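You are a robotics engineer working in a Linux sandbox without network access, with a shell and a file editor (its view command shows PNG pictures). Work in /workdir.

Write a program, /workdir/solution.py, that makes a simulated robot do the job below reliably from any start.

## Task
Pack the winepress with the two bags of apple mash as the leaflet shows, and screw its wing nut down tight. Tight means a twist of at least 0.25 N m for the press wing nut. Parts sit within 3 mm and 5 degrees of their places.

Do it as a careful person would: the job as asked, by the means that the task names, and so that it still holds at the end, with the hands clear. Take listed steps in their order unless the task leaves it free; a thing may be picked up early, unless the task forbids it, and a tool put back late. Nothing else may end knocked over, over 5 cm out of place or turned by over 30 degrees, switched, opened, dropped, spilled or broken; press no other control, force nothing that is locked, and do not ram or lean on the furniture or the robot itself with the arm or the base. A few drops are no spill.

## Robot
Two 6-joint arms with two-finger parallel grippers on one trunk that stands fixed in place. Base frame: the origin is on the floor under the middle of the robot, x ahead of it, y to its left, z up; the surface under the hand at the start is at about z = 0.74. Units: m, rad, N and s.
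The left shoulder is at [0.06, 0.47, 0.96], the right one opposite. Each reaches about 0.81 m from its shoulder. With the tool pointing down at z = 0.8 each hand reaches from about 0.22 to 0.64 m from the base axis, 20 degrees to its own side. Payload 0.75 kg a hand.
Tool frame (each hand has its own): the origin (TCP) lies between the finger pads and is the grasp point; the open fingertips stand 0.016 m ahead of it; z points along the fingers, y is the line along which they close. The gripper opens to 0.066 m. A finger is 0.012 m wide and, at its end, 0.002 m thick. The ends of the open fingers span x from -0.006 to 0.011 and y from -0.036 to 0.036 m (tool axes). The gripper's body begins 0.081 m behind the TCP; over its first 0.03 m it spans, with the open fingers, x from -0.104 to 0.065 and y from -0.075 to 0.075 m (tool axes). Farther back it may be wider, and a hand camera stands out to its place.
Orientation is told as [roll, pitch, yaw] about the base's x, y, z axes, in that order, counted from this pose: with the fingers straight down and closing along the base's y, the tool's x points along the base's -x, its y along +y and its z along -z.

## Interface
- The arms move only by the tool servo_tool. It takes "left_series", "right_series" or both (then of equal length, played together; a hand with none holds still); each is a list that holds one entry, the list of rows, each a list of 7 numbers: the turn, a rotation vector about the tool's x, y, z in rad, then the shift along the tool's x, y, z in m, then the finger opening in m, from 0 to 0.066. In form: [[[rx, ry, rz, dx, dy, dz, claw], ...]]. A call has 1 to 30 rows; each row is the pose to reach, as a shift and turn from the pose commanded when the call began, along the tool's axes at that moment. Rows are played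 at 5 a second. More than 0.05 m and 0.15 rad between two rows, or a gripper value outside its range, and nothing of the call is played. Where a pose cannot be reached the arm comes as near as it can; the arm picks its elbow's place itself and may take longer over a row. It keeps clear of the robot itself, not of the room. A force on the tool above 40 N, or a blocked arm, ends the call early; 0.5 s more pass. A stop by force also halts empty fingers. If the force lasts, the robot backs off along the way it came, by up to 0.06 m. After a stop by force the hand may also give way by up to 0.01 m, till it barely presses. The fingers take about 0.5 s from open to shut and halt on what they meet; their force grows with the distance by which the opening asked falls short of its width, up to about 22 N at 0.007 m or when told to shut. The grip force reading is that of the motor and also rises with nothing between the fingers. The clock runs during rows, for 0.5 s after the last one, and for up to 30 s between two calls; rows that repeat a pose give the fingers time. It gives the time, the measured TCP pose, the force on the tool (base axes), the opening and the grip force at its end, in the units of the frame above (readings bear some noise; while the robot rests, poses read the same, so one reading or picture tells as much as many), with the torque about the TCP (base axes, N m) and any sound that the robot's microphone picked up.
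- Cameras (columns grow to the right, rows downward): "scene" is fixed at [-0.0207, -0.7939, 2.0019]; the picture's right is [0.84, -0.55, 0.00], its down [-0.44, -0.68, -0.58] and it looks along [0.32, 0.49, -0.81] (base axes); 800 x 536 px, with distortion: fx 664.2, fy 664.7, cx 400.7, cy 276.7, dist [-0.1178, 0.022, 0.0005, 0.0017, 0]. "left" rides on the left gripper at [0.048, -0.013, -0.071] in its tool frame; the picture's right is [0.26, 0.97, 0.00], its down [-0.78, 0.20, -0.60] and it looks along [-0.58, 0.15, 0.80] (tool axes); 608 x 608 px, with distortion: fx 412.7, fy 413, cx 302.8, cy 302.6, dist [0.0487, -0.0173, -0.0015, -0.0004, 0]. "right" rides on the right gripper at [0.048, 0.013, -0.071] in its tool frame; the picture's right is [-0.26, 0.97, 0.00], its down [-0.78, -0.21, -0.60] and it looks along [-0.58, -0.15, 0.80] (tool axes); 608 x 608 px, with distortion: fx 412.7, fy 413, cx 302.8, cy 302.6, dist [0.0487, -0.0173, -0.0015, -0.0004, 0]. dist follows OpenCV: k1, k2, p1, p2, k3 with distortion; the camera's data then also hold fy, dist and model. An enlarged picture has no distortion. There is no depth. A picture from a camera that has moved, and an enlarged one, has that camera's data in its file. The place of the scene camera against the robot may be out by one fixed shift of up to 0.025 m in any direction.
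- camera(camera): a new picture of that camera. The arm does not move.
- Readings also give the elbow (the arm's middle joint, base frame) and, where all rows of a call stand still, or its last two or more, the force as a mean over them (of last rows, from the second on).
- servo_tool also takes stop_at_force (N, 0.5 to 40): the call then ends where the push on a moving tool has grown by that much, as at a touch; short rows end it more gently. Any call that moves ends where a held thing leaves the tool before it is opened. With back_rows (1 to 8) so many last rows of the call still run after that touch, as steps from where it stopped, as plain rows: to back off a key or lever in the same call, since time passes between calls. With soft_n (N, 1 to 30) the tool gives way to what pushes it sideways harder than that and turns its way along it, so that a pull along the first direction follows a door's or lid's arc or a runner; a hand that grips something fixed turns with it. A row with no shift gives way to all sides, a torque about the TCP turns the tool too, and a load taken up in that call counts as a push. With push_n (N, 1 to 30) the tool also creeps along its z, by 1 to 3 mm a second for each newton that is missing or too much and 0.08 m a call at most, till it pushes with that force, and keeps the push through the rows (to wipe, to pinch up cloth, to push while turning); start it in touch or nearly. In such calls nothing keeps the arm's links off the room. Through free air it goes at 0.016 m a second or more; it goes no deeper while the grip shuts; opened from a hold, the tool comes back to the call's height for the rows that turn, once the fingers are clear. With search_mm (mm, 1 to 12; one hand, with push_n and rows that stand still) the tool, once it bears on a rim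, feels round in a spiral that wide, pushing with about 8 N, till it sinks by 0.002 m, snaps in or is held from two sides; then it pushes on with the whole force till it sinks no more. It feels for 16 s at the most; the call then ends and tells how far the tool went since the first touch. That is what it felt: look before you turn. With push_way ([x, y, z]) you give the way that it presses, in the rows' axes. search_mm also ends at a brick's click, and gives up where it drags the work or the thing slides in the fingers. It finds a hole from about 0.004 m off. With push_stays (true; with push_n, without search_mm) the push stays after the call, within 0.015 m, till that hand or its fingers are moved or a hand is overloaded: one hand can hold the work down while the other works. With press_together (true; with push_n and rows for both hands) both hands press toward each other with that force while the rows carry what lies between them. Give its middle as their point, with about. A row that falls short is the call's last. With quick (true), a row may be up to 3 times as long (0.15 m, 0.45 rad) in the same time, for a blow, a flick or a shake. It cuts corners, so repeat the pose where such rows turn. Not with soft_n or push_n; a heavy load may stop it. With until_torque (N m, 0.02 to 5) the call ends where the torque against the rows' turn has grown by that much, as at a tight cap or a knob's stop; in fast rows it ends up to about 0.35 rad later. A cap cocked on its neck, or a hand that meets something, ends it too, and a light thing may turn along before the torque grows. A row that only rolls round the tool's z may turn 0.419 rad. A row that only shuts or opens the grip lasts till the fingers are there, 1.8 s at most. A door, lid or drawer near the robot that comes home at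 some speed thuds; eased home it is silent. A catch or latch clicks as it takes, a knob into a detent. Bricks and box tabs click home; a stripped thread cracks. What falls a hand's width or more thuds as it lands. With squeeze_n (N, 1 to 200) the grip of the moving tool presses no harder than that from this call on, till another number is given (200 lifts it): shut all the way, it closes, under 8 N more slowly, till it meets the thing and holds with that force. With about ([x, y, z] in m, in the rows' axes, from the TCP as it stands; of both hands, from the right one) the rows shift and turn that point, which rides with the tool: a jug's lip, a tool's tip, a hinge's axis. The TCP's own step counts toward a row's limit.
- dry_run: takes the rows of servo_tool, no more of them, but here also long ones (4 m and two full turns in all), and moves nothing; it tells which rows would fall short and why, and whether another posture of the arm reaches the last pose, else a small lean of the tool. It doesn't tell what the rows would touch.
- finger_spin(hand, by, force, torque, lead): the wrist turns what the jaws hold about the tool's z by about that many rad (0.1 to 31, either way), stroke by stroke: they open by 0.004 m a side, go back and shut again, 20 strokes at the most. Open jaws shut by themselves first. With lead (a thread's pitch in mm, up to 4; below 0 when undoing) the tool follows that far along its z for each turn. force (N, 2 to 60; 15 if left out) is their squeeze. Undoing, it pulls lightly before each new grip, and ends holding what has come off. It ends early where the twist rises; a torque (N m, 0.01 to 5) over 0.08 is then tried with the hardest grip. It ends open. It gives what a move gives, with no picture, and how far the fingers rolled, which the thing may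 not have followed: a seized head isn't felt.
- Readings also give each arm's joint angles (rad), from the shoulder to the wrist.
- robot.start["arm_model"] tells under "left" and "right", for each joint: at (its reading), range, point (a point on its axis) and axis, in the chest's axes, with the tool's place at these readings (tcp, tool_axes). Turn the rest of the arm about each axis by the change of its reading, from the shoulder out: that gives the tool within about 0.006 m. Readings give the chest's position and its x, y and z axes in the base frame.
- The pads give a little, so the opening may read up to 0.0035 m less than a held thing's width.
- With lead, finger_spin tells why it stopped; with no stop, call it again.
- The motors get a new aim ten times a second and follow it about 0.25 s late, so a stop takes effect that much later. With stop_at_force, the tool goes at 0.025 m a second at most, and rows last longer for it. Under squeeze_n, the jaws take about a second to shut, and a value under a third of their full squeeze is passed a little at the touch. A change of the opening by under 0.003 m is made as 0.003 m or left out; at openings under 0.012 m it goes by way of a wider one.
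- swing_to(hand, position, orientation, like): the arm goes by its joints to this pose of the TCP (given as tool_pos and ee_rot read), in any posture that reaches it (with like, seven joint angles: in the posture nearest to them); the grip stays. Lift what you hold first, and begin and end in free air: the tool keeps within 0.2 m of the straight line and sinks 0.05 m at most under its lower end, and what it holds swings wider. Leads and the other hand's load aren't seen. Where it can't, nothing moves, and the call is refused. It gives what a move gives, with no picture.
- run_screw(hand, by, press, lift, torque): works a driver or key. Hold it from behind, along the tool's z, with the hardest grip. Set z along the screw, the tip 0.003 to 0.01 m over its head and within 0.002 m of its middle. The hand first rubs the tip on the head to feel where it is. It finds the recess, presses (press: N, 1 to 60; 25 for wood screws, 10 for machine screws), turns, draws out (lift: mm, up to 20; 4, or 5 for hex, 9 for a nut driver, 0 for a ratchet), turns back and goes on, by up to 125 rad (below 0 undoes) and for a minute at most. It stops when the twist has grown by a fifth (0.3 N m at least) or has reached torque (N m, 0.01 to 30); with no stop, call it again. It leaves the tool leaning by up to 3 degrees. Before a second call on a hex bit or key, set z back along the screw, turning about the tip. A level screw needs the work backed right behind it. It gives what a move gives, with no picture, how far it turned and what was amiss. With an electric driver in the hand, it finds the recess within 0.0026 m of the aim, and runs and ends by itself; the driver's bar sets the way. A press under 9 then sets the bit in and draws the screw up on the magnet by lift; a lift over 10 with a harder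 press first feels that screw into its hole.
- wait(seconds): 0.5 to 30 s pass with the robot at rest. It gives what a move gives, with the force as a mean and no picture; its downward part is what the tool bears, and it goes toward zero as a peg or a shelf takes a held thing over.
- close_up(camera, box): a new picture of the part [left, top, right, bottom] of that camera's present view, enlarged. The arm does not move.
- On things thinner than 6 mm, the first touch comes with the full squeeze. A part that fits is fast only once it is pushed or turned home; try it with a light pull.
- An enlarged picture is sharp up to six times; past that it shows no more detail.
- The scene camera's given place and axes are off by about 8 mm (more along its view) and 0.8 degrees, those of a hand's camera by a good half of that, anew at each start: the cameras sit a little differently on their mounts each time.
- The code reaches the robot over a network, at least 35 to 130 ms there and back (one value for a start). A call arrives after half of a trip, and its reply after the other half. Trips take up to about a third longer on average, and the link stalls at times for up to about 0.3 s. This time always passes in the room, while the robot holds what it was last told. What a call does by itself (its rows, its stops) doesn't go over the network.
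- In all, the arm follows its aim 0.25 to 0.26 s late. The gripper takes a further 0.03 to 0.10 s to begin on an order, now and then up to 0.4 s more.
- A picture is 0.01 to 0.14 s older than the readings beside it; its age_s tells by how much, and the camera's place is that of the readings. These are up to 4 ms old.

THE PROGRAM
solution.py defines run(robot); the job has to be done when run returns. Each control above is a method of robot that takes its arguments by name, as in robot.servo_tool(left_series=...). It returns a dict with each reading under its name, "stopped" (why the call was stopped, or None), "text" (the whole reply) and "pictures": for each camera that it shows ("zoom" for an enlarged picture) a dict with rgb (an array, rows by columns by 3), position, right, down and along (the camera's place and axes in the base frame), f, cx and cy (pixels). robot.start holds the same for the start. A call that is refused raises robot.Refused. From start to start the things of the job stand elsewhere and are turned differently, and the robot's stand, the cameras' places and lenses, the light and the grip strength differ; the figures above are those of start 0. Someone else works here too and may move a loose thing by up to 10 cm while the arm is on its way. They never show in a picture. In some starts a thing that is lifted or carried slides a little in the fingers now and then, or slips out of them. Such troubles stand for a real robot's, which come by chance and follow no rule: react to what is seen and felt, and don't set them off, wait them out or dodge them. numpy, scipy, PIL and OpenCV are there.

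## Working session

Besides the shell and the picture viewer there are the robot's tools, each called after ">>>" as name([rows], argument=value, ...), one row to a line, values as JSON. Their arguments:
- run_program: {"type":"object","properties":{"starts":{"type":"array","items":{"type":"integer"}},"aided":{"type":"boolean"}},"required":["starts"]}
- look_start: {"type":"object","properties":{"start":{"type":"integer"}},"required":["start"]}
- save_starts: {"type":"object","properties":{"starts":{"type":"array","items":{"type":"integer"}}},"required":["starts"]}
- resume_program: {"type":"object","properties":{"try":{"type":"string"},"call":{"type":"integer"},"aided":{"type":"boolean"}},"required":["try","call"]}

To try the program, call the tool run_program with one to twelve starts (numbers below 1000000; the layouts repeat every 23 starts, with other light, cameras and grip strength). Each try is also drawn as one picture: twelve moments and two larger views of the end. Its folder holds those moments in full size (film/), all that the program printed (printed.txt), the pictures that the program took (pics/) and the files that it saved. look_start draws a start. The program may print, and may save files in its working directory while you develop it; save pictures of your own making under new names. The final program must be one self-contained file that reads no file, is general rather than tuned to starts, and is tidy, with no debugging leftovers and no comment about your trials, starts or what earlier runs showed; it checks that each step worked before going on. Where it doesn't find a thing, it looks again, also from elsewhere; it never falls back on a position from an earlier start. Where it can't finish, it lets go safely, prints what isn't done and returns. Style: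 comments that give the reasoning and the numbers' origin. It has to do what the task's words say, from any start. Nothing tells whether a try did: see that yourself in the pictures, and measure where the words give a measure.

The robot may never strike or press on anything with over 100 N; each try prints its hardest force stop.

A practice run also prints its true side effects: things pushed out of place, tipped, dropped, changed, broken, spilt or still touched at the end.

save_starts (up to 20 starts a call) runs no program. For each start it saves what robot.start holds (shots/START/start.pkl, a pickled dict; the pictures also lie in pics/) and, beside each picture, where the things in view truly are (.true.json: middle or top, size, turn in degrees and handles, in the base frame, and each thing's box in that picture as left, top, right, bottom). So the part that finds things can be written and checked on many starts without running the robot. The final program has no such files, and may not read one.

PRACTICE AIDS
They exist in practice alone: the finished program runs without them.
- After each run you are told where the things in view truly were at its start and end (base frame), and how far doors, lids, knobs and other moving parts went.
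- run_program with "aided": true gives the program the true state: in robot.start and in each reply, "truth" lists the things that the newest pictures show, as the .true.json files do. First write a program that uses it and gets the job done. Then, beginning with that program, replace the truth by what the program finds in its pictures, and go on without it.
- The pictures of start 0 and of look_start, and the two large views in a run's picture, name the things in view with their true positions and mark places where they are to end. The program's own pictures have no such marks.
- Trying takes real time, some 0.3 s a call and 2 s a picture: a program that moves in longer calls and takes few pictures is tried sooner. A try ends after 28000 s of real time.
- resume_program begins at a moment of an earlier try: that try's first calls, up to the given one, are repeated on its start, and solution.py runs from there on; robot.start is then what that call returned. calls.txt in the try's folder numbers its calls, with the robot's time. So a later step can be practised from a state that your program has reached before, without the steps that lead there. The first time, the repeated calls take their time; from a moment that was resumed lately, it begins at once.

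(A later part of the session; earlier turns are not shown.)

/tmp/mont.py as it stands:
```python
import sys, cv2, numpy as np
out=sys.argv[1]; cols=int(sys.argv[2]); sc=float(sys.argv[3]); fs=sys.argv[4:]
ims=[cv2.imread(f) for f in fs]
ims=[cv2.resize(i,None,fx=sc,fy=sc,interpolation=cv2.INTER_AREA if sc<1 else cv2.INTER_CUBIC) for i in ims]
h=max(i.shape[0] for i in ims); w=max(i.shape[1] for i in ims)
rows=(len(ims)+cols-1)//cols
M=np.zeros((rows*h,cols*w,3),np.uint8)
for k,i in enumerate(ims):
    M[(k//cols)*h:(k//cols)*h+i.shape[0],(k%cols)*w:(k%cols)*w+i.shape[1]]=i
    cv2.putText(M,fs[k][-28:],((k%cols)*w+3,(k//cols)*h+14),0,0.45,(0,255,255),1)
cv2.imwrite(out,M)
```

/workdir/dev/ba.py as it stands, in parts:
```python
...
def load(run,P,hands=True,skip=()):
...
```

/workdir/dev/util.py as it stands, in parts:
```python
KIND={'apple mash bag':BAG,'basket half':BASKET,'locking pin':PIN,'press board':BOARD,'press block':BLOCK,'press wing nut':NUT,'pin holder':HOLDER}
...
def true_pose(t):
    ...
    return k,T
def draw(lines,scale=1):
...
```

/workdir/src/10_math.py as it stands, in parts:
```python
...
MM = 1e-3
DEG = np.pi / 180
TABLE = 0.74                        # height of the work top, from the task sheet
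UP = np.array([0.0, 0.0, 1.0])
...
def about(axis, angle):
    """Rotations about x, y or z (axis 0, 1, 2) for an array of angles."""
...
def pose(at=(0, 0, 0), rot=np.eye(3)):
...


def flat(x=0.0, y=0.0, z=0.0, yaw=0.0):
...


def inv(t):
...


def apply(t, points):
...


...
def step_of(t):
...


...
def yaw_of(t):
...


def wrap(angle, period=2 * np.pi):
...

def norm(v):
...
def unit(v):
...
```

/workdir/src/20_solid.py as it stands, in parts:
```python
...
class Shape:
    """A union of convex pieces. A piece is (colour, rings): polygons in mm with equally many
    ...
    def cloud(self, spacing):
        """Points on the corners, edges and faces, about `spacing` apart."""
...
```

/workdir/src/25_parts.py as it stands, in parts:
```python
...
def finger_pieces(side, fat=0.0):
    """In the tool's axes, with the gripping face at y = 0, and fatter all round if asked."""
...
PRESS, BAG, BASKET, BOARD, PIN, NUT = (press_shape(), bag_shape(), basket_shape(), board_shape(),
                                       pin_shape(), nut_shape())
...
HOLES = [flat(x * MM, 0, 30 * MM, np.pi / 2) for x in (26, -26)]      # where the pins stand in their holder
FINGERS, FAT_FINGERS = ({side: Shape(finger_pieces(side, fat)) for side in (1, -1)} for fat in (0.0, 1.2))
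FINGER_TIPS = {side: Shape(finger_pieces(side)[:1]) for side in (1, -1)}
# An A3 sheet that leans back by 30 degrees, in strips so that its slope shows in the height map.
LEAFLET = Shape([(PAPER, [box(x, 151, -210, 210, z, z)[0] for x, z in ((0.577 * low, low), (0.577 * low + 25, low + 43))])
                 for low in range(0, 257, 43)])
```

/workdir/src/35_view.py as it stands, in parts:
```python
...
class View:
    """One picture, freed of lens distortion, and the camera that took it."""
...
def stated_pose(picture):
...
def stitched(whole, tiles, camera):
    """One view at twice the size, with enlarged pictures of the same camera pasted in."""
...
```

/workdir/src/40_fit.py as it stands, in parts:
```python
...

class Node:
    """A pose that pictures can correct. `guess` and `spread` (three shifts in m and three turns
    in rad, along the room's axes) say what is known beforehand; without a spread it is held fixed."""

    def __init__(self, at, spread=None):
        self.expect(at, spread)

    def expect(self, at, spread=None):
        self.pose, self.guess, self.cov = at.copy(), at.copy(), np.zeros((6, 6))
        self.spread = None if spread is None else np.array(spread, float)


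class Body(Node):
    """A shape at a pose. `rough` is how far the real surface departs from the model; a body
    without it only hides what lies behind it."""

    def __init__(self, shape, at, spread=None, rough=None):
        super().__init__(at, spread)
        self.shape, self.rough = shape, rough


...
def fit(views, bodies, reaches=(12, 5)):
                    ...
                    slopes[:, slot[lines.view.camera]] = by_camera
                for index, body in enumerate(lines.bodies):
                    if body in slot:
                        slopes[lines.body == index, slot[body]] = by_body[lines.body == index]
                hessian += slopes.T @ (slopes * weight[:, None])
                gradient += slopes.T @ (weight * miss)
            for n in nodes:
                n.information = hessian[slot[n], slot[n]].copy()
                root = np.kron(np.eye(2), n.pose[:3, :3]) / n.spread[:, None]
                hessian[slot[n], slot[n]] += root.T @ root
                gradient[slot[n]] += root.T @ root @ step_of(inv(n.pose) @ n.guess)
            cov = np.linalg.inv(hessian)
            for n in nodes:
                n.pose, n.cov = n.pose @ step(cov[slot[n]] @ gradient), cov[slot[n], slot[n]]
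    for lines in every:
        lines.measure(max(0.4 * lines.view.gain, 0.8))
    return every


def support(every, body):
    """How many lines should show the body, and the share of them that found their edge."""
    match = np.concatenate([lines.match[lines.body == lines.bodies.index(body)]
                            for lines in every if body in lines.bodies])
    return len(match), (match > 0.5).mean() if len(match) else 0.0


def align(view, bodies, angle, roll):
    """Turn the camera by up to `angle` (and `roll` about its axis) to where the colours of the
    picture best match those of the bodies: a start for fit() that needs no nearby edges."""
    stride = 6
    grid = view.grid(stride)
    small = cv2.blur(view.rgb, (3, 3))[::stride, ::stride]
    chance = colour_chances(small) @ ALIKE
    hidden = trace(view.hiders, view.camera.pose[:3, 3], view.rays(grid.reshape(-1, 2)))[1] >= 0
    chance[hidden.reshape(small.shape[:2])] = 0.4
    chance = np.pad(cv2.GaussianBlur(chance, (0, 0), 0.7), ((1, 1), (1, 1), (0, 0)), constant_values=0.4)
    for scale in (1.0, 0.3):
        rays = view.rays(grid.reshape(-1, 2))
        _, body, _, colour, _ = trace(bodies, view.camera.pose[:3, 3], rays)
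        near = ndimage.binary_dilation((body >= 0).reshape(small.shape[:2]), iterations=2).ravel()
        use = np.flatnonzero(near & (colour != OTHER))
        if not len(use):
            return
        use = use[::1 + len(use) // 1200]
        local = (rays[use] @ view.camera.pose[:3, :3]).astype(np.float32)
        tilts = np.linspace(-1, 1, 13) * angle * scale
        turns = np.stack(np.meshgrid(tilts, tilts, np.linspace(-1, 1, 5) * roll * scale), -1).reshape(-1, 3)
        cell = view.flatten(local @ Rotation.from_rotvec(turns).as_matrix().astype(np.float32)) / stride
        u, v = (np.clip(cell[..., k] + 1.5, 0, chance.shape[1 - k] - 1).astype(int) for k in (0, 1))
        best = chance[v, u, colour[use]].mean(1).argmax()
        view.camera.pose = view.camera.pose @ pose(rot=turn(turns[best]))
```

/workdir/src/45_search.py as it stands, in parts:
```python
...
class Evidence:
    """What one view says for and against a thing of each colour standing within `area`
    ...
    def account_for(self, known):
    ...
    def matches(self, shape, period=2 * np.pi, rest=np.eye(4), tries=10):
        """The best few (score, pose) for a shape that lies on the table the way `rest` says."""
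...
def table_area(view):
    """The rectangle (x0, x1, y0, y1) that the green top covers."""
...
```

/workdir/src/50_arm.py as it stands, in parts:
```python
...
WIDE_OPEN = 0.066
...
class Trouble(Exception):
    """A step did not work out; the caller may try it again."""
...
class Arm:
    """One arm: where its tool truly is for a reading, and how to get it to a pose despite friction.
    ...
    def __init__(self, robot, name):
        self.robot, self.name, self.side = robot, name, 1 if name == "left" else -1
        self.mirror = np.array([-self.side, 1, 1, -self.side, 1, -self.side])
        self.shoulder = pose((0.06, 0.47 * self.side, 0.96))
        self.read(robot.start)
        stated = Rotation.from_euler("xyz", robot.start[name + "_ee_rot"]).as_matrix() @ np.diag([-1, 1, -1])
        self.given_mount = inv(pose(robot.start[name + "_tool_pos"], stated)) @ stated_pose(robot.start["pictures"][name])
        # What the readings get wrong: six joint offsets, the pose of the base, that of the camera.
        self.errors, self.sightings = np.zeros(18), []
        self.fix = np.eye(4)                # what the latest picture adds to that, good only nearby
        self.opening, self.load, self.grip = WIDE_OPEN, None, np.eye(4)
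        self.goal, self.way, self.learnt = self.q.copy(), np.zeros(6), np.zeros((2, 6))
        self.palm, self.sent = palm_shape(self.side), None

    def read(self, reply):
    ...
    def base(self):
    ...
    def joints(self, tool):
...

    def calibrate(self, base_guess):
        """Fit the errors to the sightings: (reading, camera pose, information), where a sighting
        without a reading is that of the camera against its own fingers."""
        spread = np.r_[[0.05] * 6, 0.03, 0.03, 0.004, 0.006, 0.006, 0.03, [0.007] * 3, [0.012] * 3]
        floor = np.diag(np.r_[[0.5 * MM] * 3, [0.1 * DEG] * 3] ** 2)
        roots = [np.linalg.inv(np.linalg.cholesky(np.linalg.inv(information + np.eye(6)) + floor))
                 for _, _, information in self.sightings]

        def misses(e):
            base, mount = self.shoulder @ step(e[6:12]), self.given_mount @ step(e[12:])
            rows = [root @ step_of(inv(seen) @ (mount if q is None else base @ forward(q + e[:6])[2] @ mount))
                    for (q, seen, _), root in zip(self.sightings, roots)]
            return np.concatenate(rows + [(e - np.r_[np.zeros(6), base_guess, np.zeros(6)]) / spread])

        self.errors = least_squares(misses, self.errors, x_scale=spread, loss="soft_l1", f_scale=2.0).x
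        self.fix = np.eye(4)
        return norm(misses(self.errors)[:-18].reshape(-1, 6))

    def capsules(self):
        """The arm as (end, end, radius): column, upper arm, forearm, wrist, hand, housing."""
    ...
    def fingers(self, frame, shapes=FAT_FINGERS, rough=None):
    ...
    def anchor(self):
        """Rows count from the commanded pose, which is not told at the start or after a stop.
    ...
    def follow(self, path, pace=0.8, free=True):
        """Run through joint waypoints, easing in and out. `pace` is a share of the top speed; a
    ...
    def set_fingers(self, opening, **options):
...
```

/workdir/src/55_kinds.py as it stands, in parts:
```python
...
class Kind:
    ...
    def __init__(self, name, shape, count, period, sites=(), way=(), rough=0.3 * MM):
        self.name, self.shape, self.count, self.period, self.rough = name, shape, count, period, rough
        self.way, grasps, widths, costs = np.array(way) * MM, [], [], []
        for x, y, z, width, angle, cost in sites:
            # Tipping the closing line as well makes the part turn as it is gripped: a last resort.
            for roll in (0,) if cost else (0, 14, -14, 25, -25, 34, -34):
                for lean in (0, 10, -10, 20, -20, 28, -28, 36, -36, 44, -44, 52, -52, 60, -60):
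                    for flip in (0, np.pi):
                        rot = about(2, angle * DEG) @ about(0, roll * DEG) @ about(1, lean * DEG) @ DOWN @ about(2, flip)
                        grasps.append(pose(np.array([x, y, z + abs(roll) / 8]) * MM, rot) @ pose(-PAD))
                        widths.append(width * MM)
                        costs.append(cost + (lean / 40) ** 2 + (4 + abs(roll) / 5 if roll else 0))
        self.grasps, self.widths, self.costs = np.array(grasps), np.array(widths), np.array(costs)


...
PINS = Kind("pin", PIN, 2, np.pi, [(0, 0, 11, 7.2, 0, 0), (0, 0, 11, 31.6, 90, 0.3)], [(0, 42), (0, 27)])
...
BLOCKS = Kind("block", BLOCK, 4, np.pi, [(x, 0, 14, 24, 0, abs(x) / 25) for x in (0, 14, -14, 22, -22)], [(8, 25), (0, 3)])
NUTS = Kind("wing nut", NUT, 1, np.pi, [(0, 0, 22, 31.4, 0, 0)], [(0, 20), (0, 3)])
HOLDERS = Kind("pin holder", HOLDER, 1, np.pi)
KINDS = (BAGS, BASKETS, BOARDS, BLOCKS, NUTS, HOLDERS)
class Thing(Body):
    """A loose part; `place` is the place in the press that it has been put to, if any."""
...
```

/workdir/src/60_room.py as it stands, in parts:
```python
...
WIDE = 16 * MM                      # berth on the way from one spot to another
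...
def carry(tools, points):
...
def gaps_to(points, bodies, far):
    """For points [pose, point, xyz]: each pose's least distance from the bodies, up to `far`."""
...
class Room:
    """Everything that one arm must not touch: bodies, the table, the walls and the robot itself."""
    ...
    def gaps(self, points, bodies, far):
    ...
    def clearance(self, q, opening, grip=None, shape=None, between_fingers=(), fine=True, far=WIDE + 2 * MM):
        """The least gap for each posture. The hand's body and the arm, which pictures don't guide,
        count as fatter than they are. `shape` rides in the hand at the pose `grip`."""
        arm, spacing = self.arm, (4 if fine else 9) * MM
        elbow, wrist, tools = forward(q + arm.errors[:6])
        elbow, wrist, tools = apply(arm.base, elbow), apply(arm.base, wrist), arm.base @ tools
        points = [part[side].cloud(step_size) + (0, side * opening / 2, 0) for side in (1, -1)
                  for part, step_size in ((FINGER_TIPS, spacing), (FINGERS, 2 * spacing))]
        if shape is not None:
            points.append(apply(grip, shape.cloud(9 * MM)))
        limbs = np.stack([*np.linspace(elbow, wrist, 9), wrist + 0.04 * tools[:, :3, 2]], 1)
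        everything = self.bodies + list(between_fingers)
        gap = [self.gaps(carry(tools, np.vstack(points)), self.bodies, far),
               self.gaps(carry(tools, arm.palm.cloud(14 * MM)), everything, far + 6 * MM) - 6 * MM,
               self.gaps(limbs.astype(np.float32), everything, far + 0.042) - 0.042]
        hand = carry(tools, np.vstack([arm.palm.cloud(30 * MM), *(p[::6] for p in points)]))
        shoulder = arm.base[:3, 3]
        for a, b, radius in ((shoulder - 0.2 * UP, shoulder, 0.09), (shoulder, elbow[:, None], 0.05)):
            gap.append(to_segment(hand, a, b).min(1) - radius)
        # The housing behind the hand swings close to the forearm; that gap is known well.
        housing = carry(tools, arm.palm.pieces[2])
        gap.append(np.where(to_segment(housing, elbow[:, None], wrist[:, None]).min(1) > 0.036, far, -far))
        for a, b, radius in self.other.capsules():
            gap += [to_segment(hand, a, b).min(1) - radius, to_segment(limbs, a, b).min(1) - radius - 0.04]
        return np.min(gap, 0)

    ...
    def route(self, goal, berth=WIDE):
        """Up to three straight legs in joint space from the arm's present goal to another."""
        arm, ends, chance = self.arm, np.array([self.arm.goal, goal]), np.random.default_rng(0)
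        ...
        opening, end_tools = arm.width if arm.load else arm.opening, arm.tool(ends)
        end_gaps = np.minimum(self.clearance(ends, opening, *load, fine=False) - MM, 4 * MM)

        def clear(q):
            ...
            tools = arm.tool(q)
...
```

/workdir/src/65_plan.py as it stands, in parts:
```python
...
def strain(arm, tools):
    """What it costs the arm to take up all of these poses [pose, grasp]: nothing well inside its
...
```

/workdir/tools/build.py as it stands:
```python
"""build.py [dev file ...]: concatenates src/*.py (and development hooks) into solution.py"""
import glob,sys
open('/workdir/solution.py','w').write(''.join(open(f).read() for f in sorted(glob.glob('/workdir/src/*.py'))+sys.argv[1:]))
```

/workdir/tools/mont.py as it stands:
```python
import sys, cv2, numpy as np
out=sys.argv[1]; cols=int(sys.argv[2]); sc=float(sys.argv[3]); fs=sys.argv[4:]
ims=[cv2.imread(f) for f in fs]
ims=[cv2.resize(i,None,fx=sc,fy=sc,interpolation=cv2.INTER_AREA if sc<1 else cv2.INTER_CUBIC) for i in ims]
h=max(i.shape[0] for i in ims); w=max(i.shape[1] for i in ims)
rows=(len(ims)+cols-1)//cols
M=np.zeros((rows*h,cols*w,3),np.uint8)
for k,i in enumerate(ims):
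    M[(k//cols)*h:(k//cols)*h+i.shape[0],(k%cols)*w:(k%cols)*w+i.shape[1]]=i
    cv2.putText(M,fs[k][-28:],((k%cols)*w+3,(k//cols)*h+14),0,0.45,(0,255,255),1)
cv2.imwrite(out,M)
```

```bash
cd /workdir && python3 - <<'EOF'
import re
def sub(path, old, new, count=1):
    s=open(path).read(); assert old in s,(path,old); open(path,'w').write(s.replace(old,new,count))

# priors in any frame
s=open('src/40_fit.py').read()
old=s[s.index("class Node:"):s.index("class Body(")]
sub('src/40_fit.py',old,'''class Node:
    """A pose that pictures can correct. `guess` and `spread` (three shifts in m, three turns in rad)
    say what is known beforehand; without a spread it is held fixed. The spread counts in the
    room's axes, or in `frame` where one is given."""

    def __init__(self, at, spread=None):
        self.expect(at, spread)

    def expect(self, at, spread=None, frame=None):
        self.pose, self.guess, self.spread = at.copy(), at.copy(), spread
        if spread is not None:
            local = inv(pose(at[:3, 3]) if frame is None else frame) @ at
            self.root = np.kron(np.eye(2), local[:3, :3])
            self.root[:3, 3:] = np.cross(local[:3, 3], local[:3, :3].T).T
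            self.root /= np.array(spread)[:, None]


''')
sub('src/40_fit.py','''                root = np.kron(np.eye(2), n.pose[:3, :3]) / n.spread[:, None]
                hessian[slot[n], slot[n]] += root.T @ root
                gradient[slot[n]] += root.T @ root @ step_of(inv(n.pose) @ n.guess)
''','''                hessian[slot[n], slot[n]] += n.root.T @ n.root
                gradient[slot[n]] += n.root.T @ n.root @ step_of(inv(n.pose) @ n.guess)
''')
sub('src/50_arm.py','def calibrate(self, base_guess):','def calibrate(self):')
sub('src/50_arm.py','[(e - np.r_[np.zeros(6), base_guess, np.zeros(6)]) / spread]','[e / spread]')
sub('src/60_room.py','''        end_gaps = np.minimum(self.clearance(ends, opening, *load, fine=False) - MM, 4 * MM)
''','''        end_gaps = self.clearance(ends, opening, *load, fine=False, far=berth)
        end_gaps = np.minimum(end_gaps - MM, 0.6 * end_gaps)
''')
sub('src/60_room.py','''        gap = [self.gaps(carry(tools, np.vstack(points)), self.bodies, far),
''','''        fingers = carry(tools, np.vstack(points))
        gap = [self.gaps(fingers, self.bodies, far), np.where(gaps_to(fingers, between_fingers, MM) > 0, far, -far),
''')
sub('src/60_room.py','for a, b, radius in self.other.capsules():','for a, b, radius in self.other.capsules() if self.other else ():')
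sub('src/55_kinds.py','widths.append(width * MM)','widths.append((width + abs(roll) / 4) * MM)')
sub('src/55_kinds.py','[(0, 0, 22, 31.4, 0, 0)]','[(0, 0, 22, 31.4, a, abs(a) / 30) for a in (0, 15, -15, 30, -30)]')
EOF
cat > src/70_bench.py <<'EOF'


# ---------------------------------------------------------------- knowing where everything is

def spread_of(across, up, tilt, yaw):
    return np.array([across * MM, across * MM, up * MM, tilt * DEG, tilt * DEG, yaw * DEG])


class Bench:
    """The work top as the program knows it. The press, where the scene camera first sees it, fixes
    the frame; each arm is then calibrated against the press."""

    def __init__(self, robot):
        self.robot, self.arms = robot, [Arm(robot, name) for name in ("left", "right")]
        self.scene = Node(stated_pose(robot.start["pictures"]["scene"]))
        self.fixtures, self.things, self.chance = [], [], np.random.default_rng(0)

    def other(self, arm):
        return self.arms[arm is self.arms[0]]

    def bodies(self, without=()):
        return self.fixtures + [thing for thing in self.things if thing not in without]

    def room(self, arm, without=(), alone=True):
        return Room(arm, None if alone else self.other(arm), self.bodies([*without, arm.load]), self.area)

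    # -- moving about

    def travel(self, arm, goal, berth=WIDE):
        arm.fix = np.eye(4)
        for q in self.room(arm, alone=False).route(goal, berth):
            arm.follow([q], 0.5 if arm.load else 0.8)

    def park(self, arm):
        if abs(arm.goal - arm.parked).max() > 0.1:
            self.travel(arm, arm.parked)

    def viewpoints(self, arm, spot, distances, berth):
        """Clear postures in which the hand's camera sees a spot, above the fingers in its picture."""
        count, chance = 1500, self.chance
        away = unit(chance.normal(0, 0.6, (count, 3)) + UP + unit(arm.base[:3, 3] - spot) * 0.6)
        right = unit(np.cross(away, chance.normal(size=(count, 3))))
        cameras = pose(spot + away * chance.uniform(*distances, (count, 1)),
                       np.stack([right, np.cross(right, away), -away], -1) @ about(0, -14 * DEG))
        tools = cameras @ inv(arm.mount)
        q = arm.joints(tools)[(strain(arm, [tools, tools]) < 0.5) & (tools[:, 2, 2] < -0.4)][:120]
        return q[self.room(arm, alone=False).clearance(q, arm.opening, fine=False, far=berth + MM) > berth] if len(q) else q

    # -- pictures

    def overview(self, sharp=False):
        """The scene camera's view; a sharp one is pieced together from four enlarged quarters."""
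        whole = self.robot.camera(camera="scene")["pictures"]["scene"]
        height, width = whole["rgb"].shape[:2]
        boxes = [[int(v) for v in (x * width, y * height, (x + 0.51) * width, (y + 0.51) * height)]
                 for x in (0, 0.49) for y in (0, 0.49)] if sharp else []
        view = stitched(whole, [self.robot.close_up(camera="scene", box=box)["pictures"]["zoom"] for box in boxes], self.scene)
        view.blockers = [body for arm in self.arms for body in arm.bodies()]
        view.gain = view.focal * MM / (self.scene.pose[2, 3] - TABLE) * 0.8
        return view

    def look(self, arm, spot):
        """The hand camera's view, from where the arm's model puts it."""
        view = View(self.robot.camera(camera=arm.name)["pictures"][arm.name], Node(arm.tool() @ arm.mount))
        view.riders, view.blockers = arm.fingers(inv(arm.mount)), self.other(arm).bodies()
        view.gain = view.focal * MM / max(norm(spot - view.camera.pose[:3, 3]), 0.09)
        return view

    # -- at the start

    def set_up(self):
        for arm in self.arms:
            arm.anchor()
            arm.follow([arm.parked])
        view = self.overview(sharp=True)
        self.area = table_area(view)
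        self.find_fixtures(view)
        self.survey(view)
        for arm in self.arms:
            self.see_fingers(arm)
            self.calibrate(arm)
            self.park(arm)

    def find_fixtures(self, view):
        evidence = Evidence(view, [], self.area)
        found = evidence.matches(PRESS, tries=3)
        if not found or found[0][0] < 0.3:
            raise Trouble("the press is not in sight")
        # Its three feet fit in three ways; the spout and the rib tell which is right.
        options = [Body(PRESS, found[0][1] @ flat(yaw=yaw), spread_of(8, 0.01, 0.01, 8), 0.3 * MM) for yaw in (0, 120 * DEG, -120 * DEG)]
        self.press = max(options, key=lambda body: np.prod(support(fit([view], [body], (12, 6, 4)), body)))
        self.press.expect(self.press.pose)
        evidence.account_for([self.press])
        self.fixtures = [self.press] + [Body(LEAFLET, at) for _, at in evidence.matches(LEAFLET, tries=3)[:1]]

    def survey(self, view):
        """Find anew all the parts that lie on the table."""
        self.things = [thing for thing in self.things if thing.place]
        evidence = Evidence(view, self.bodies(), self.area)
        wanted = {kind: kind.count - sum(thing.kind is kind for thing in self.things) for kind in KINDS}
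        found = [(score, kind, at) for kind in KINDS if wanted[kind] for score, at in evidence.matches(kind.shape, kind.period)]
        for score, kind, at in sorted(found, key=lambda match: -match[0]):
            points = apply(at, kind.shape.cloud(9 * MM))[:, None].astype(np.float32)
            if wanted[kind] and score > 0.25 and (gaps_to(points, self.bodies(), MM) < -3 * MM).mean() < 0.05:
                self.things.append(Thing(kind, at))
                self.things[-1].score = score
                wanted[kind] -= 1
        loose = [thing for thing in self.things if not thing.place]
        for thing in loose:
            thing.expect(thing.pose, spread_of(5, 0.01, 0.01, 6))
        fit([view], self.bodies(), (8, 4))
        for thing in loose:
            thing.expect(thing.pose)
            if thing.kind is HOLDERS:
                self.things += [Thing(PINS, thing.pose @ hole) for hole in HOLES]

    def see_fingers(self, arm):
        """Where the camera sits on the hand, from how it sees the fingertips at two openings."""
        for opening in (0.024, WIDE_OPEN):
            arm.set_fingers(opening)
            view = self.look(arm, arm.tool()[:3, 3])
            tool = arm.tool()
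            tips = arm.fingers(tool, FINGER_TIPS, rough=0.3 * MM)
            view.riders, view.blockers = [], arm.fingers(tool, FINGER_ROOTS)
            results = []
            for depth in (0, 8 * MM, -8 * MM):
                view.camera.expect(tool @ arm.mount @ flat(z=depth), spread_of(7, 7, 0.7, 0.7))
                share = support_all(fit([view], tips, (14, 8, 4, 1.5)))
                results.append((share, inv(tool) @ view.camera.pose, view.camera.information))
            share, mount, information = max(results, key=lambda result: result[0])
            if share > 0.7:
                arm.sightings.append((None, mount, information))
                arm.calibrate()

    def calibrate(self, arm):
        """Look at the press from postures that differ as much as may be. Until the first looks
        have told otherwise, the hand may be 6 degrees and several centimetres from its readings."""
        postures = []
        for _ in range(14):
            rough = len(postures) < 2
            berth = (0.09, 0.06, 0.04)[min(len(postures), 2)]
            spot = apply(self.press.pose, (0, 0, 0.07))
            options = self.viewpoints(arm, spot, (0.3, 0.45) if rough else (0.22, 0.4), berth)
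            novelty = norm((options[:, None] - np.array(postures or [arm.goal])) * (2, 2, 2, 1, 1, 0.3)).min(1)
            self.travel(arm, options[novelty.argmax() if postures else novelty.argsort()[self.chance.integers(5)]], berth)
            view = self.look(arm, spot)
            view.camera.expect(view.camera.pose, spread_of(*((30, 30, 6, 6) if rough else (10, 10, 2, 2))))
            align(view, self.bodies(), (14 if rough else 5) * DEG, (10 if rough else 3) * DEG)
            view.blockers += [Body(thing.shape, thing.pose) for thing in self.things]
            count, share = support(fit([view], self.fixtures, (25, 12, 5, 2)), self.press)
            if count > 100 and share > 0.55:
                arm.sightings.append((arm.q, view.camera.pose, view.camera.information))
                arm.calibrate()
                postures.append(arm.q)
                if len(postures) == 7:
                    return
        raise Trouble(f"the {arm.name} hand's camera does not make out the press")
EOF
python3 - <<'EOF'
def sub(path, old, new, count=1):
    s=open(path).read(); assert old in s,(path,old); open(path,'w').write(s.replace(old,new,count))
sub('/workdir/src/25_parts.py','FINGER_TIPS = {side: Shape(finger_pieces(side)[:1]) for side in (1, -1)}','FINGER_TIPS, FINGER_ROOTS = ({side: Shape(finger_pieces(side)[part]) for side in (1, -1)} for part in (slice(1), slice(1, 3)))')
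sub('/workdir/src/50_arm.py','''        self.read(robot.start)
''','''        self.parked = np.array([-1.7 * self.side, -0.4, 1.97, 0, 1.57, 0])     # over the plinth, out of all pictures' way
        self.read(robot.start)
''')
s=open('/workdir/src/40_fit.py').read()
old=s[s.index("def support("):s.index("def align(")]
sub('/workdir/src/40_fit.py',old,'''def support(every, *bodies):
    """How many lines should show these bodies, and the share of them that found their edge."""
    match = np.concatenate([lines.match[np.isin(lines.body, [k for k, b in enumerate(lines.bodies) if b in bodies])]
                            for lines in every])
    return len(match), (match > 0.5).mean() if len(match) else 0.0


''')
sub('/workdir/src/70_bench.py','share = support_all(fit([view], tips, (14, 8, 4, 1.5)))','_, share = support(fit([view], tips, (14, 8, 4, 1.5)), *tips)')
EOF
cat > dev/hook.py <<'EOF'


# ==== development hooks ====
import pickle, time, json, os, traceback
np.set_printoptions(precision=2, suppress=True, linewidth=200)
exec(open('/workdir/dev/util.py').read())
_PP = pickle.load(open('/workdir/dev/presses.pkl', 'rb'))
_START = int(os.getcwd().split('start')[-1].split('_')[0]) if 'start' in os.getcwd() else -1
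class _D: n = 0; truth = []; bench = None; t = 0; calls = 0; t0 = time.time()
_log = open('log.txt', 'w')
def note(*a): print('[%d %.0f]' % (_D.calls, _D.t), *a, file=_log, flush=True)
class _Robot:
    def __init__(s, r): s.r = r; s.start = r.start; s.Refused = r.Refused
    def __getattr__(s, name):
        def call(**k):
            _D.calls += 1
            try: rep = getattr(s.r, name)(**k)
            except s.Refused as e: note('REFUSED', name, str(e)[:300]); raise
            if 'truth' in rep and name in ('camera', 'close_up'): _D.truth = rep['truth']
            _D.t = rep.get('t', _D.t); _D.last = rep
            if rep.get('stopped'): note('STOPPED', name, rep['stopped'])
            return rep
        return call
def _to_world():
    p = _D.bench.press.pose
    return p @ inv(flat(*(_PP[_START % 23] if _START % 23 in _PP else np.round(p[:2, 3] / .05) * .05), TABLE))
def _err(thing, at=None):
    at = thing.pose if at is None else at
    c = [_to_world() @ true_pose(t)[1] for t in _D.truth if t['name'] in KIND and KIND[t['name']] is thing.shape]
    if not c: return '?'
    T = min(c, key=lambda T: norm(apply(T, thing.shape.middle) - apply(at, thing.shape.middle)))
    d = (apply(at, thing.shape.middle) - apply(T, thing.shape.middle)) / MM
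    return '(%.1f %.1f %.1f | %.1f t%.1f)' % (*d, wrap(yaw_of(inv(T) @ at), thing.kind.period) / DEG, np.arccos(min(at[2, 2], 1)) / DEG)
_fit = fit
def fit(views, bodies, reaches=(12, 5)):
    every = _fit(views, bodies, reaches); _D.n += 1
    cv2.imwrite('f%04d.jpg' % _D.n, draw(every[-1]), [cv2.IMWRITE_JPEG_QUALITY, 85]); _D.every = every
    return every
def after(cls, name):
    def deco(f):
        orig = getattr(cls, name)
        def wrapped(*a, **k):
            r = orig(*a, **k); f(r, *a, **k); return r
        setattr(cls, name, wrapped)
    return deco
_binit = Bench.__init__
def _init(s, robot): _D.bench = s; _binit(s, robot if isinstance(robot, _Robot) else _Robot(robot))
Bench.__init__ = _init
@after(Bench, 'survey')
def _(r, b, *a, **k):
    note('survey f%d press' % _D.n, b.press.pose[:2, 3], '%.1f' % (yaw_of(b.press.pose) / DEG), 'area', b.area, 'cpu %.0f' % time.process_time())
    for t in b.things: note('   ', t.kind.name, t.middle, '%.2f' % getattr(t, 'score', 0), '%d %.2f' % support(_D.every, t), _err(t))
@after(Arm, 'calibrate')
def _(r, a):
    m = np.concatenate([l.match for l in _D.every])
    note('calib f%d' % _D.n, a.name, '%d %.2f' % (len(m), (m > .5).mean()), 'res', r.round(1), 'j', (a.errors[:6] / DEG).round(1), 'b', (a.errors[6:9] / MM).round(0), (a.errors[9:12] / DEG).round(1), 'm', (a.errors[12:15] / MM).round(1), (a.errors[15:] / DEG).round(1))
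_tinit = Trouble.__init__
def _t(s, *a): note('TROUBLE f%d' % _D.n, *a); _tinit(s, *a)
Trouble.__init__ = _t
EOF
cat > dev/exp_cal.py <<'EOF'
def run(robot):
    b = Bench(robot)
    try: b.set_up()
    except Exception: note(traceback.format_exc())
    note('done real %.0f cpu %.0f' % (time.time() - _D.t0, time.process_time()))
EOF
python3 tools/build.py dev/hook.py dev/exp_cal.py; python3 -c "
import pickle;print(pickle.load(open('/workdir/dev/presses.pkl','rb')))"
```

```text
{0: (np.float64(0.49999999999999994), np.float64(-0.10000000000000003)), 1: (np.float64(0.44999999999999996), np.float64(-0.050000000000000044)), 2: (np.float64(0.44999999999999996), np.float64(-0.10000000000000003)), 3: (np.float64(0.49999999999999994), np.float64(-0.10000000000000003)), 4: (np.float64(0.44999999999999996), np.float64(-0.15000000000000002)), 5: (np.float64(0.49999999999999994), np.float64(-5.551115123125783e-17)), 6: (np.float64(0.5499999999999999), np.float64(-0.10000000000000003)), 7: (np.float64(0.44999999999999996), np.float64(-0.15000000000000002)), 8: (np.float64(0.49999999999999994), np.float64(-0.15000000000000002)), 9: (np.float64(0.5499999999999999), np.float64(-0.10000000000000003)), 10: (np.float64(0.44999999999999996), np.float64(-0.10000000000000003)), 11: (np.float64(0.44999999999999996), np.float64(-0.15000000000000002)), 12: (np.float64(0.49999999999999994), np.float64(-0.10000000000000003)), 13: (np.float64(0.49999999999999994), np.float64(-0.10000000000000003)), 14: (np.float64(0.44999999999999996), np.float64(-0.050000000000000044)), 15: (np.float64(0.44999999999999996), np.float64(-0.10000000000000003)), 16: (np.float64(0.49999999999999994), np.float64(-5.551115123125783e-17)), 17: (np.float64(0.49999999999999994), np.float64(-0.10000000000000003)), 18: (np.float64(0.44999999999999996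), np.float64(-0.050000000000000044)), 19: (np.float64(0.49999999999999994), np.float64(-0.10000000000000003))}
```

>>> run_program(starts=[2], aided=true)

```text
start 2: the program ran to its end; ended at 117 s after 52 calls; force stops 0; side effects: none; picture: runs/012_start2/film.png
truly, at the start (base frame, m): apple mash bag middle [0.369, 0.16, 0.774], turned 29.0 degrees; basket half middle [0.498, 0.112, 0.785], turned -101.0 degrees; locking pin middle [0.343, -0.222, 0.768], turned -129.0 degrees; press board middle [0.326, 0.361, 0.755], turned 140.0 degrees; press block middle [0.509, -0.498, 0.751], turned 20.0 degrees; press block middle [0.444, -0.412, 0.751], turned -107.0 degrees; apple mash bag middle [0.296, -0.098, 0.774], turned 75.0 degrees; basket half middle [0.585, -0.157, 0.785], turned 86.0 degrees; locking pin middle [0.31, -0.262, 0.768], turned -129.0 degrees; press board middle [0.538, 0.361, 0.755], turned 130.0 degrees; press block middle [0.309, -0.393, 0.751], turned -65.0 degrees; press block middle [0.621, -0.412, 0.751], turned 55.0 degrees; press wing nut middle [0.573, -0.297, 0.757], turned -176.0 degrees; pin holder middle [0.327, -0.242, 0.755], turned -129.0 degrees
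truly, at the end (base frame, m): apple mash bag middle [0.369, 0.16, 0.774], turned 29.0 degrees; basket half middle [0.498, 0.112, 0.785], turned -101.0 degrees; locking pin middle [0.343, -0.222, 0.768], turned -129.0 degrees; press board middle [0.326, 0.361, 0.755], turned 140.0 degrees; press block middle [0.509, -0.498, 0.751], turned 20.0 degrees; press block middle [0.444, -0.412, 0.751], turned -107.0 degrees; apple mash bag middle [0.296, -0.098, 0.774], turned 75.0 degrees; basket half middle [0.585, -0.157, 0.785], turned 86.0 degrees; locking pin middle [0.31, -0.262, 0.768], turned -129.0 degrees; press board middle [0.538, 0.361, 0.755], turned 130.0 degrees; press block middle [0.309, -0.393, 0.751], turned -65.0 degrees; press block middle [0.621, -0.412, 0.751], turned 55.0 degrees; press wing nut middle [0.573, -0.297, 0.757], turned -176.0 degrees; pin holder middle [0.327, -0.242, 0.755], turned -129.0 degrees
```

```bash
cd /workdir && cat runs/012_start2/log.txt
```

```text
[9 10] survey f4 press [ 0.46 -0.09] -0.5 area [ 0.23  0.97 -0.76  0.59] cpu 5
[9 10]     block [ 0.62 -0.4   0.75] 0.85 42 1.00 (-0.1 1.4 0.0 | 0.1 t0.0)
[9 10]     block [ 0.45 -0.4   0.75] 0.83 42 1.00 (0.8 0.8 0.0 | 0.5 t0.0)
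[9 10]     block [ 0.51 -0.48  0.75] 0.82 45 0.87 (0.5 1.8 0.0 | 0.2 t0.0)
[9 10]     wing nut [ 0.58 -0.28  0.76] 0.81 107 0.91 (-0.6 0.9 0.0 | -0.2 t0.0)
[9 10]     board [0.34 0.37 0.75] 0.80 85 0.95 (-1.3 -3.9 -0.0 | 0.0 t0.0)
[9 10]     block [ 0.31 -0.38  0.75] 0.80 31 0.94 (1.5 0.5 0.0 | -0.3 t0.0)
[9 10]     board [0.55 0.37 0.75] 0.80 86 0.91 (-2.6 -3.3 -0.0 | -0.6 t0.0)
[9 10]     pin holder [ 0.33 -0.23  0.75] 0.73 56 1.00 (1.2 0.3 -0.0 | -0.2 t0.0)
[9 10]     bag [0.38 0.17 0.77] 0.73 43 1.00 (-1.2 -2.1 -0.0 | 0.1 t0.0)
[9 10]     bag [ 0.3  -0.08  0.77] 0.69 22 1.00 (0.3 -0.7 -0.0 | 0.0 t0.0)
[9 10]     basket half [0.51 0.12 0.79] 0.65 223 0.84 (-2.0 -1.7 -0.0 | 0.1 t0.0)
[9 10]     pin [ 0.35 -0.21  0.77] 0.00 0 0.00 (1.6 0.5 -0.0 | -0.2 t0.0)
[9 10]     pin [ 0.32 -0.25  0.77] 0.00 0 0.00 (1.7 0.2 -0.0 | -0.2 t0.0)
[11 16] calib f7 left 158 1.00 res [0.2] j [0. 0. 0. 0. 0. 0.] b [0. 0. 0.] [0. 0. 0.] m [4.7 4.5 8.3] [-0.2  0.  -0.3]
[13 18] calib f10 left 170 0.99 res [0.3 0.4] j [0. 0. 0. 0. 0. 0.] b [0. 0. 0.] [0. 0. 0.] m [4.5 4.3 8.5] [-0.2  0.1 -0.4]
[15 21] calib f11 left 499 0.86 res [0.4 0.3 0.3] j [ 1.3  0.1 -0.   0.  -1.8 -4.6] b [-1. 16. -2.] [ 0.  -0.   0.5] m [4.3 4.3 8.6] [-0.2  0.3 -0.4]
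[17 27] calib f12 left 516 0.84 res [0.5 0.2 1.3 0.6] j [-0.4  0.2 -0.  -0.1  0.4 -5.9] b [13. 18. -1.] [-0.3 -0.1 -0.2] m [4.3 4.2 8.6] [-0.3  0.2 -0.4]
[19 30] calib f13 left 553 0.88 res [0.7 0.3 1.3 1.6 1.9] j [-0.4  0.3 -0.1 -0.1  0.4 -5.8] b [13. 17. -2.] [-0.2 -0.1 -0.2] m [4.2 4.  8.7] [-0.4  0.3 -0.4]
[21 35] calib f14 left 656 0.86 res [0.7 0.8 1.9 1.4 2.1 1.5] j [-0.4  0.4 -0.1 -0.1  0.3 -6.1] b [12. 17. -1.] [-0.2 -0.4 -0.2] m [4.6 4.  8.3] [-0.3  0.1 -0.4]
[23 41] calib f15 left 677 0.85 res [0.8 0.8 1.7 1.3 2.1 1.8 0.8] j [-0.4  0.4 -0.1 -0.1  0.3 -6. ] b [13. 17. -2.] [-0.3 -0.4 -0.2] m [4.4 4.  8.4] [-0.3  0.1 -0.4]
[27 55] calib f16 left 563 0.86 res [0.9 0.7 1.5 1.8 2.  2.8 0.9 6.2] j [-0.4  0.5 -0.1 -0.1  0.3 -6. ] b [13. 17. -3.] [-0.4 -0.4 -0.2] m [4.  4.2 8.7] [-0.3  0.2 -0.4]
[29 59] calib f17 left 641 0.87 res [0.6 0.4 1.6 1.5 2.4 2.9 0.7 7.1 3.4] j [-0.4  0.3 -0.1 -0.1  0.3 -5.8] b [12. 17. -2.] [-0.4 -0.2 -0.1] m [4.3 4.1 8.7] [-0.3  0.2 -0.4]
[34 66] calib f23 right 141 0.82 res [0.4] j [0. 0. 0. 0. 0. 0.] b [0. 0. 0.] [0. 0. 0.] m [ 5.4  4.7 -6.9] [-0.4  0.   0.3]
[36 70] calib f24 right 607 0.85 res [0.5 0.1] j [-0.4  0.  -0.4  3.2  0.4  1.2] b [6. 7. 0.] [ 0.   0.  -0.1] m [ 5.4  4.8 -6.9] [-0.3  0.   0.3]
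[39 79] calib f25 right 471 0.89 res [0.5 0.5 0.5] j [-1.1  0.2 -0.9  4.   1.3 -0.1] b [ 3. 10. -2.] [ 0.2 -0.1 -0.4] m [ 5.6  4.2 -6.7] [-0.8 -0.1  0.3]
[41 86] calib f26 right 753 0.88 res [0.8 1.  0.3 1.1] j [-1.3  0.4 -0.9  4.2  1.3 -0.5] b [ 2. 12. -2.] [ 0.5 -0.1 -0.5] m [ 5.1  4.  -6.7] [-0.8  0.1  0.4]
[45 98] calib f27 right 660 0.90 res [0.9 1.4 0.9 1.3 1.7] j [-1.3  0.3 -1.   4.1  1.4 -0.5] b [ 2. 12. -3.] [ 0.5 -0.1 -0.5] m [ 5.4  3.7 -6.5] [-0.8  0.1  0.4]
[47 104] calib f28 right 602 0.88 res [1.5 2.3 1.3 1.5 2.3 2.4] j [-1.4 -0.1 -0.8  4.1  1.5 -0.8] b [ 2. 13. -2.] [ 0.5  0.4 -0.5] m [ 5.2  3.2 -6.6] [-0.9  0.1  0.4]
[49 110] calib f29 right 481 0.88 res [1.5 2.4 0.9 1.7 2.6 2.5 1.4] j [-1.4 -0.  -0.9  4.1  1.4 -0.8] b [ 2. 13. -1.] [ 0.5  0.4 -0.5] m [ 5.2  3.3 -6.3] [-0.9  0.   0.4]
[51 113] calib f30 right 608 0.92 res [1.5 2.4 0.8 1.8 2.6 2.4 1.4 0.6] j [-1.4  0.  -0.9  4.1  1.4 -0.8] b [ 2. 13. -1.] [ 0.5  0.4 -0.5] m [ 5.2  3.2 -6.4] [-0.9  0.   0.4]
[52 117] done real 52 cpu 11
```

```bash
cd /workdir/runs/012_start2 && python3 -c "
import cv2
im=cv2.imread('f0004.jpg'); cv2.imwrite('/workdir/v/a.png',im[200:900,450:1400])" && python3 /workdir/tools/mont.py /workdir/v/b.png 3 0.9 f0011.jpg f0016.jpg f0017.jpg f0023.jpg f0028.jpg f0029.jpg
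```

```text
(no output)
```

View /workdir/v/a.png

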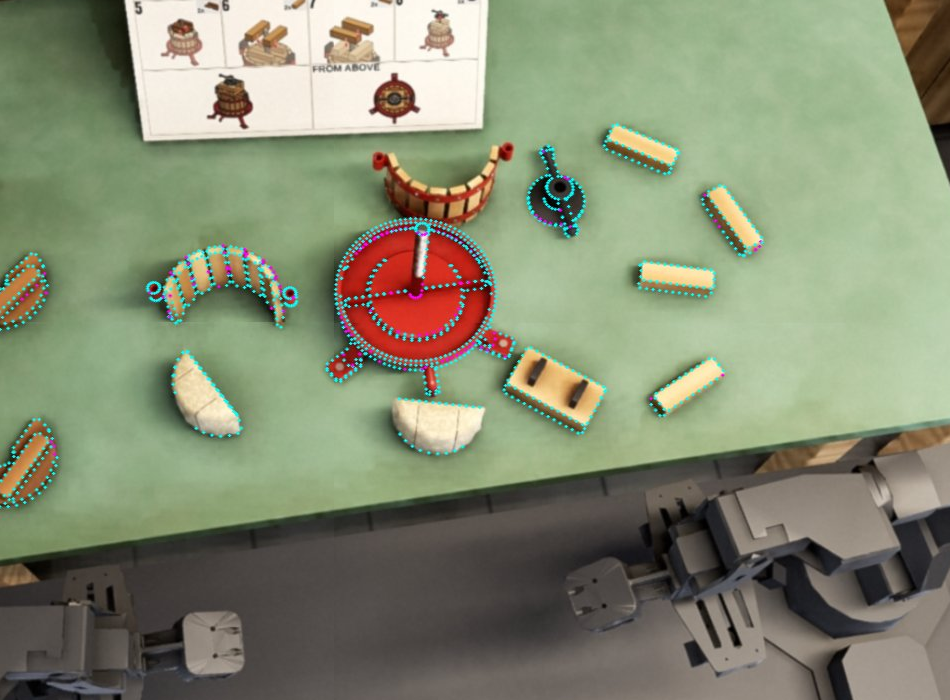

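View /workdir/v/b.png

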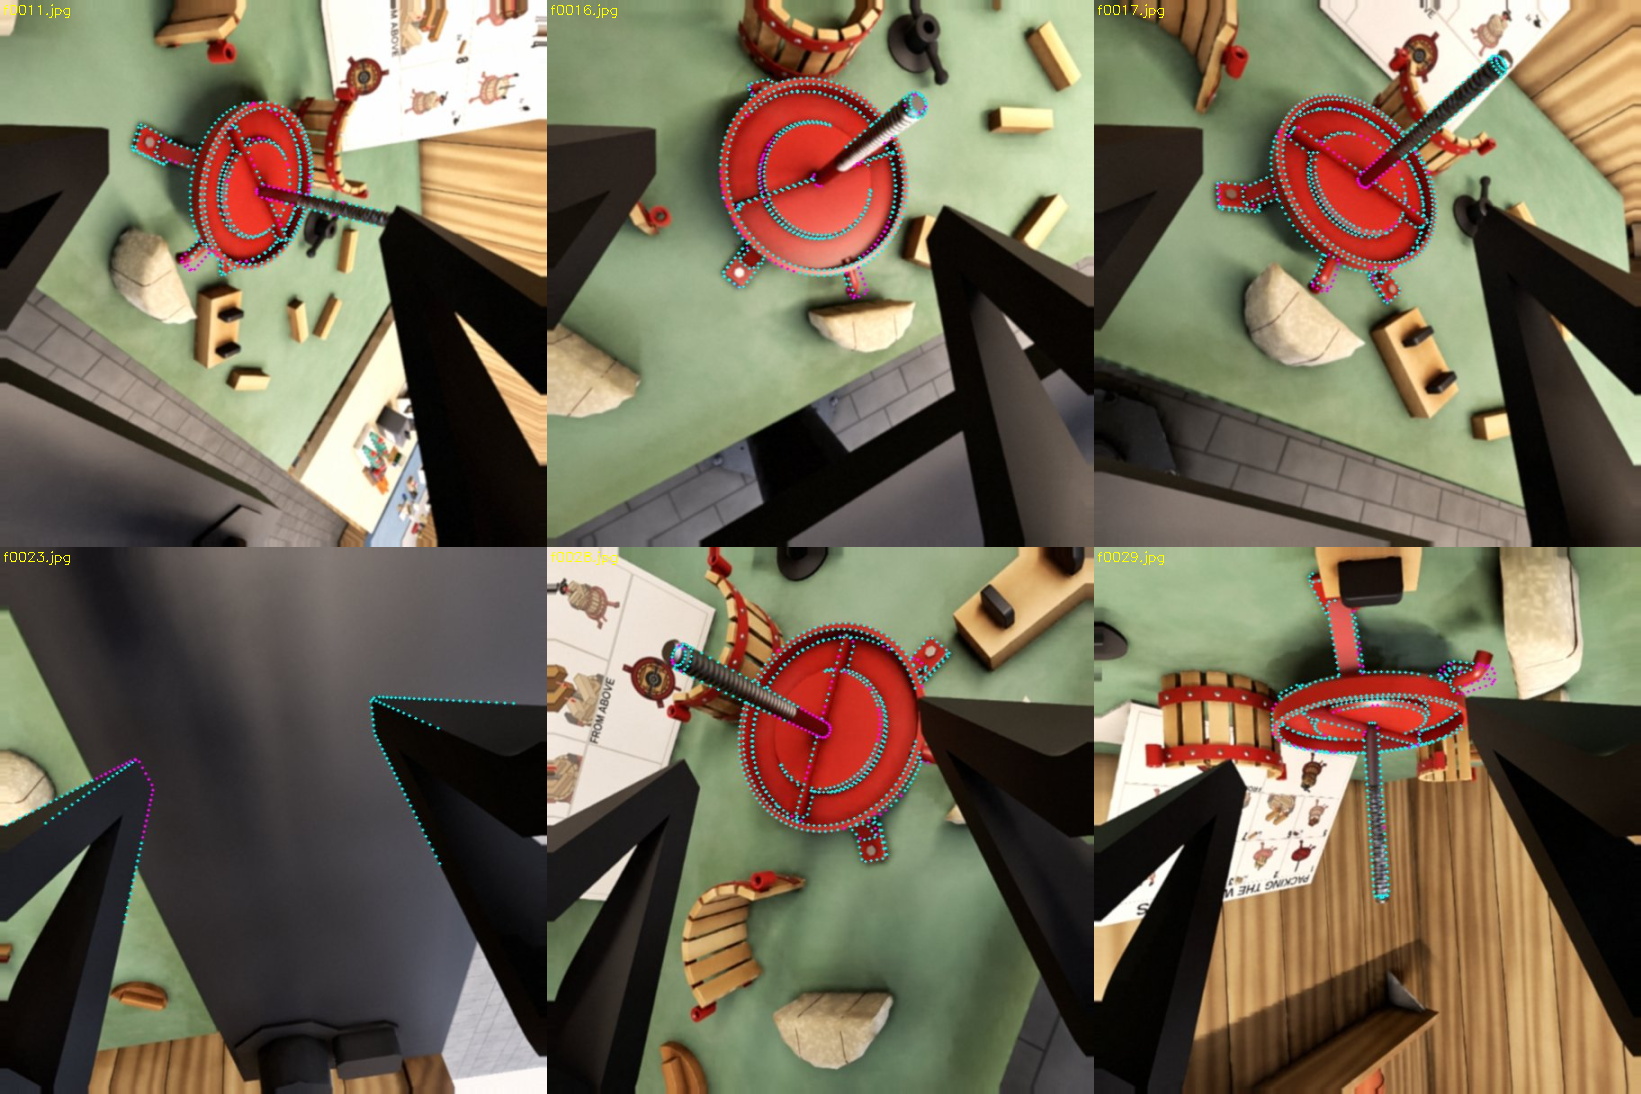

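```bash
cd /workdir && ls runs/012_start2/pics | head -20; cat runs/012_start2/pics/$(ls runs/012_start2/pics | grep json | sed -n 8p); cat >> dev/util.py <<'EOF'
def load_pic(path):
    p=json.load(open(path[:-4]+'.json')); p['rgb']=cv2.imread(path)[...,::-1].copy(); return p
EOF
```

```text
000_left.json
000_left.png
000_right.json
000_right.png
000_scene.json
000_scene.png
006_scene.json
006_scene.png
007_zoom.json
007_zoom.png
008_zoom.json
008_zoom.png
009_zoom.json
009_zoom.png
010_zoom.json
010_zoom.png
013_left.json
013_left.png
015_left.json
015_left.png
{"position": [-0.1329, 0.0784, 2.1742], "right": [-0.1571, -0.9876, 0.0], "down": [-0.9204, 0.1464, -0.3625], "along": [0.358, -0.0569, -0.932], "f": 1229.4, "cx": 16.6, "cy": 28.6, "age_s": 0.041}
```

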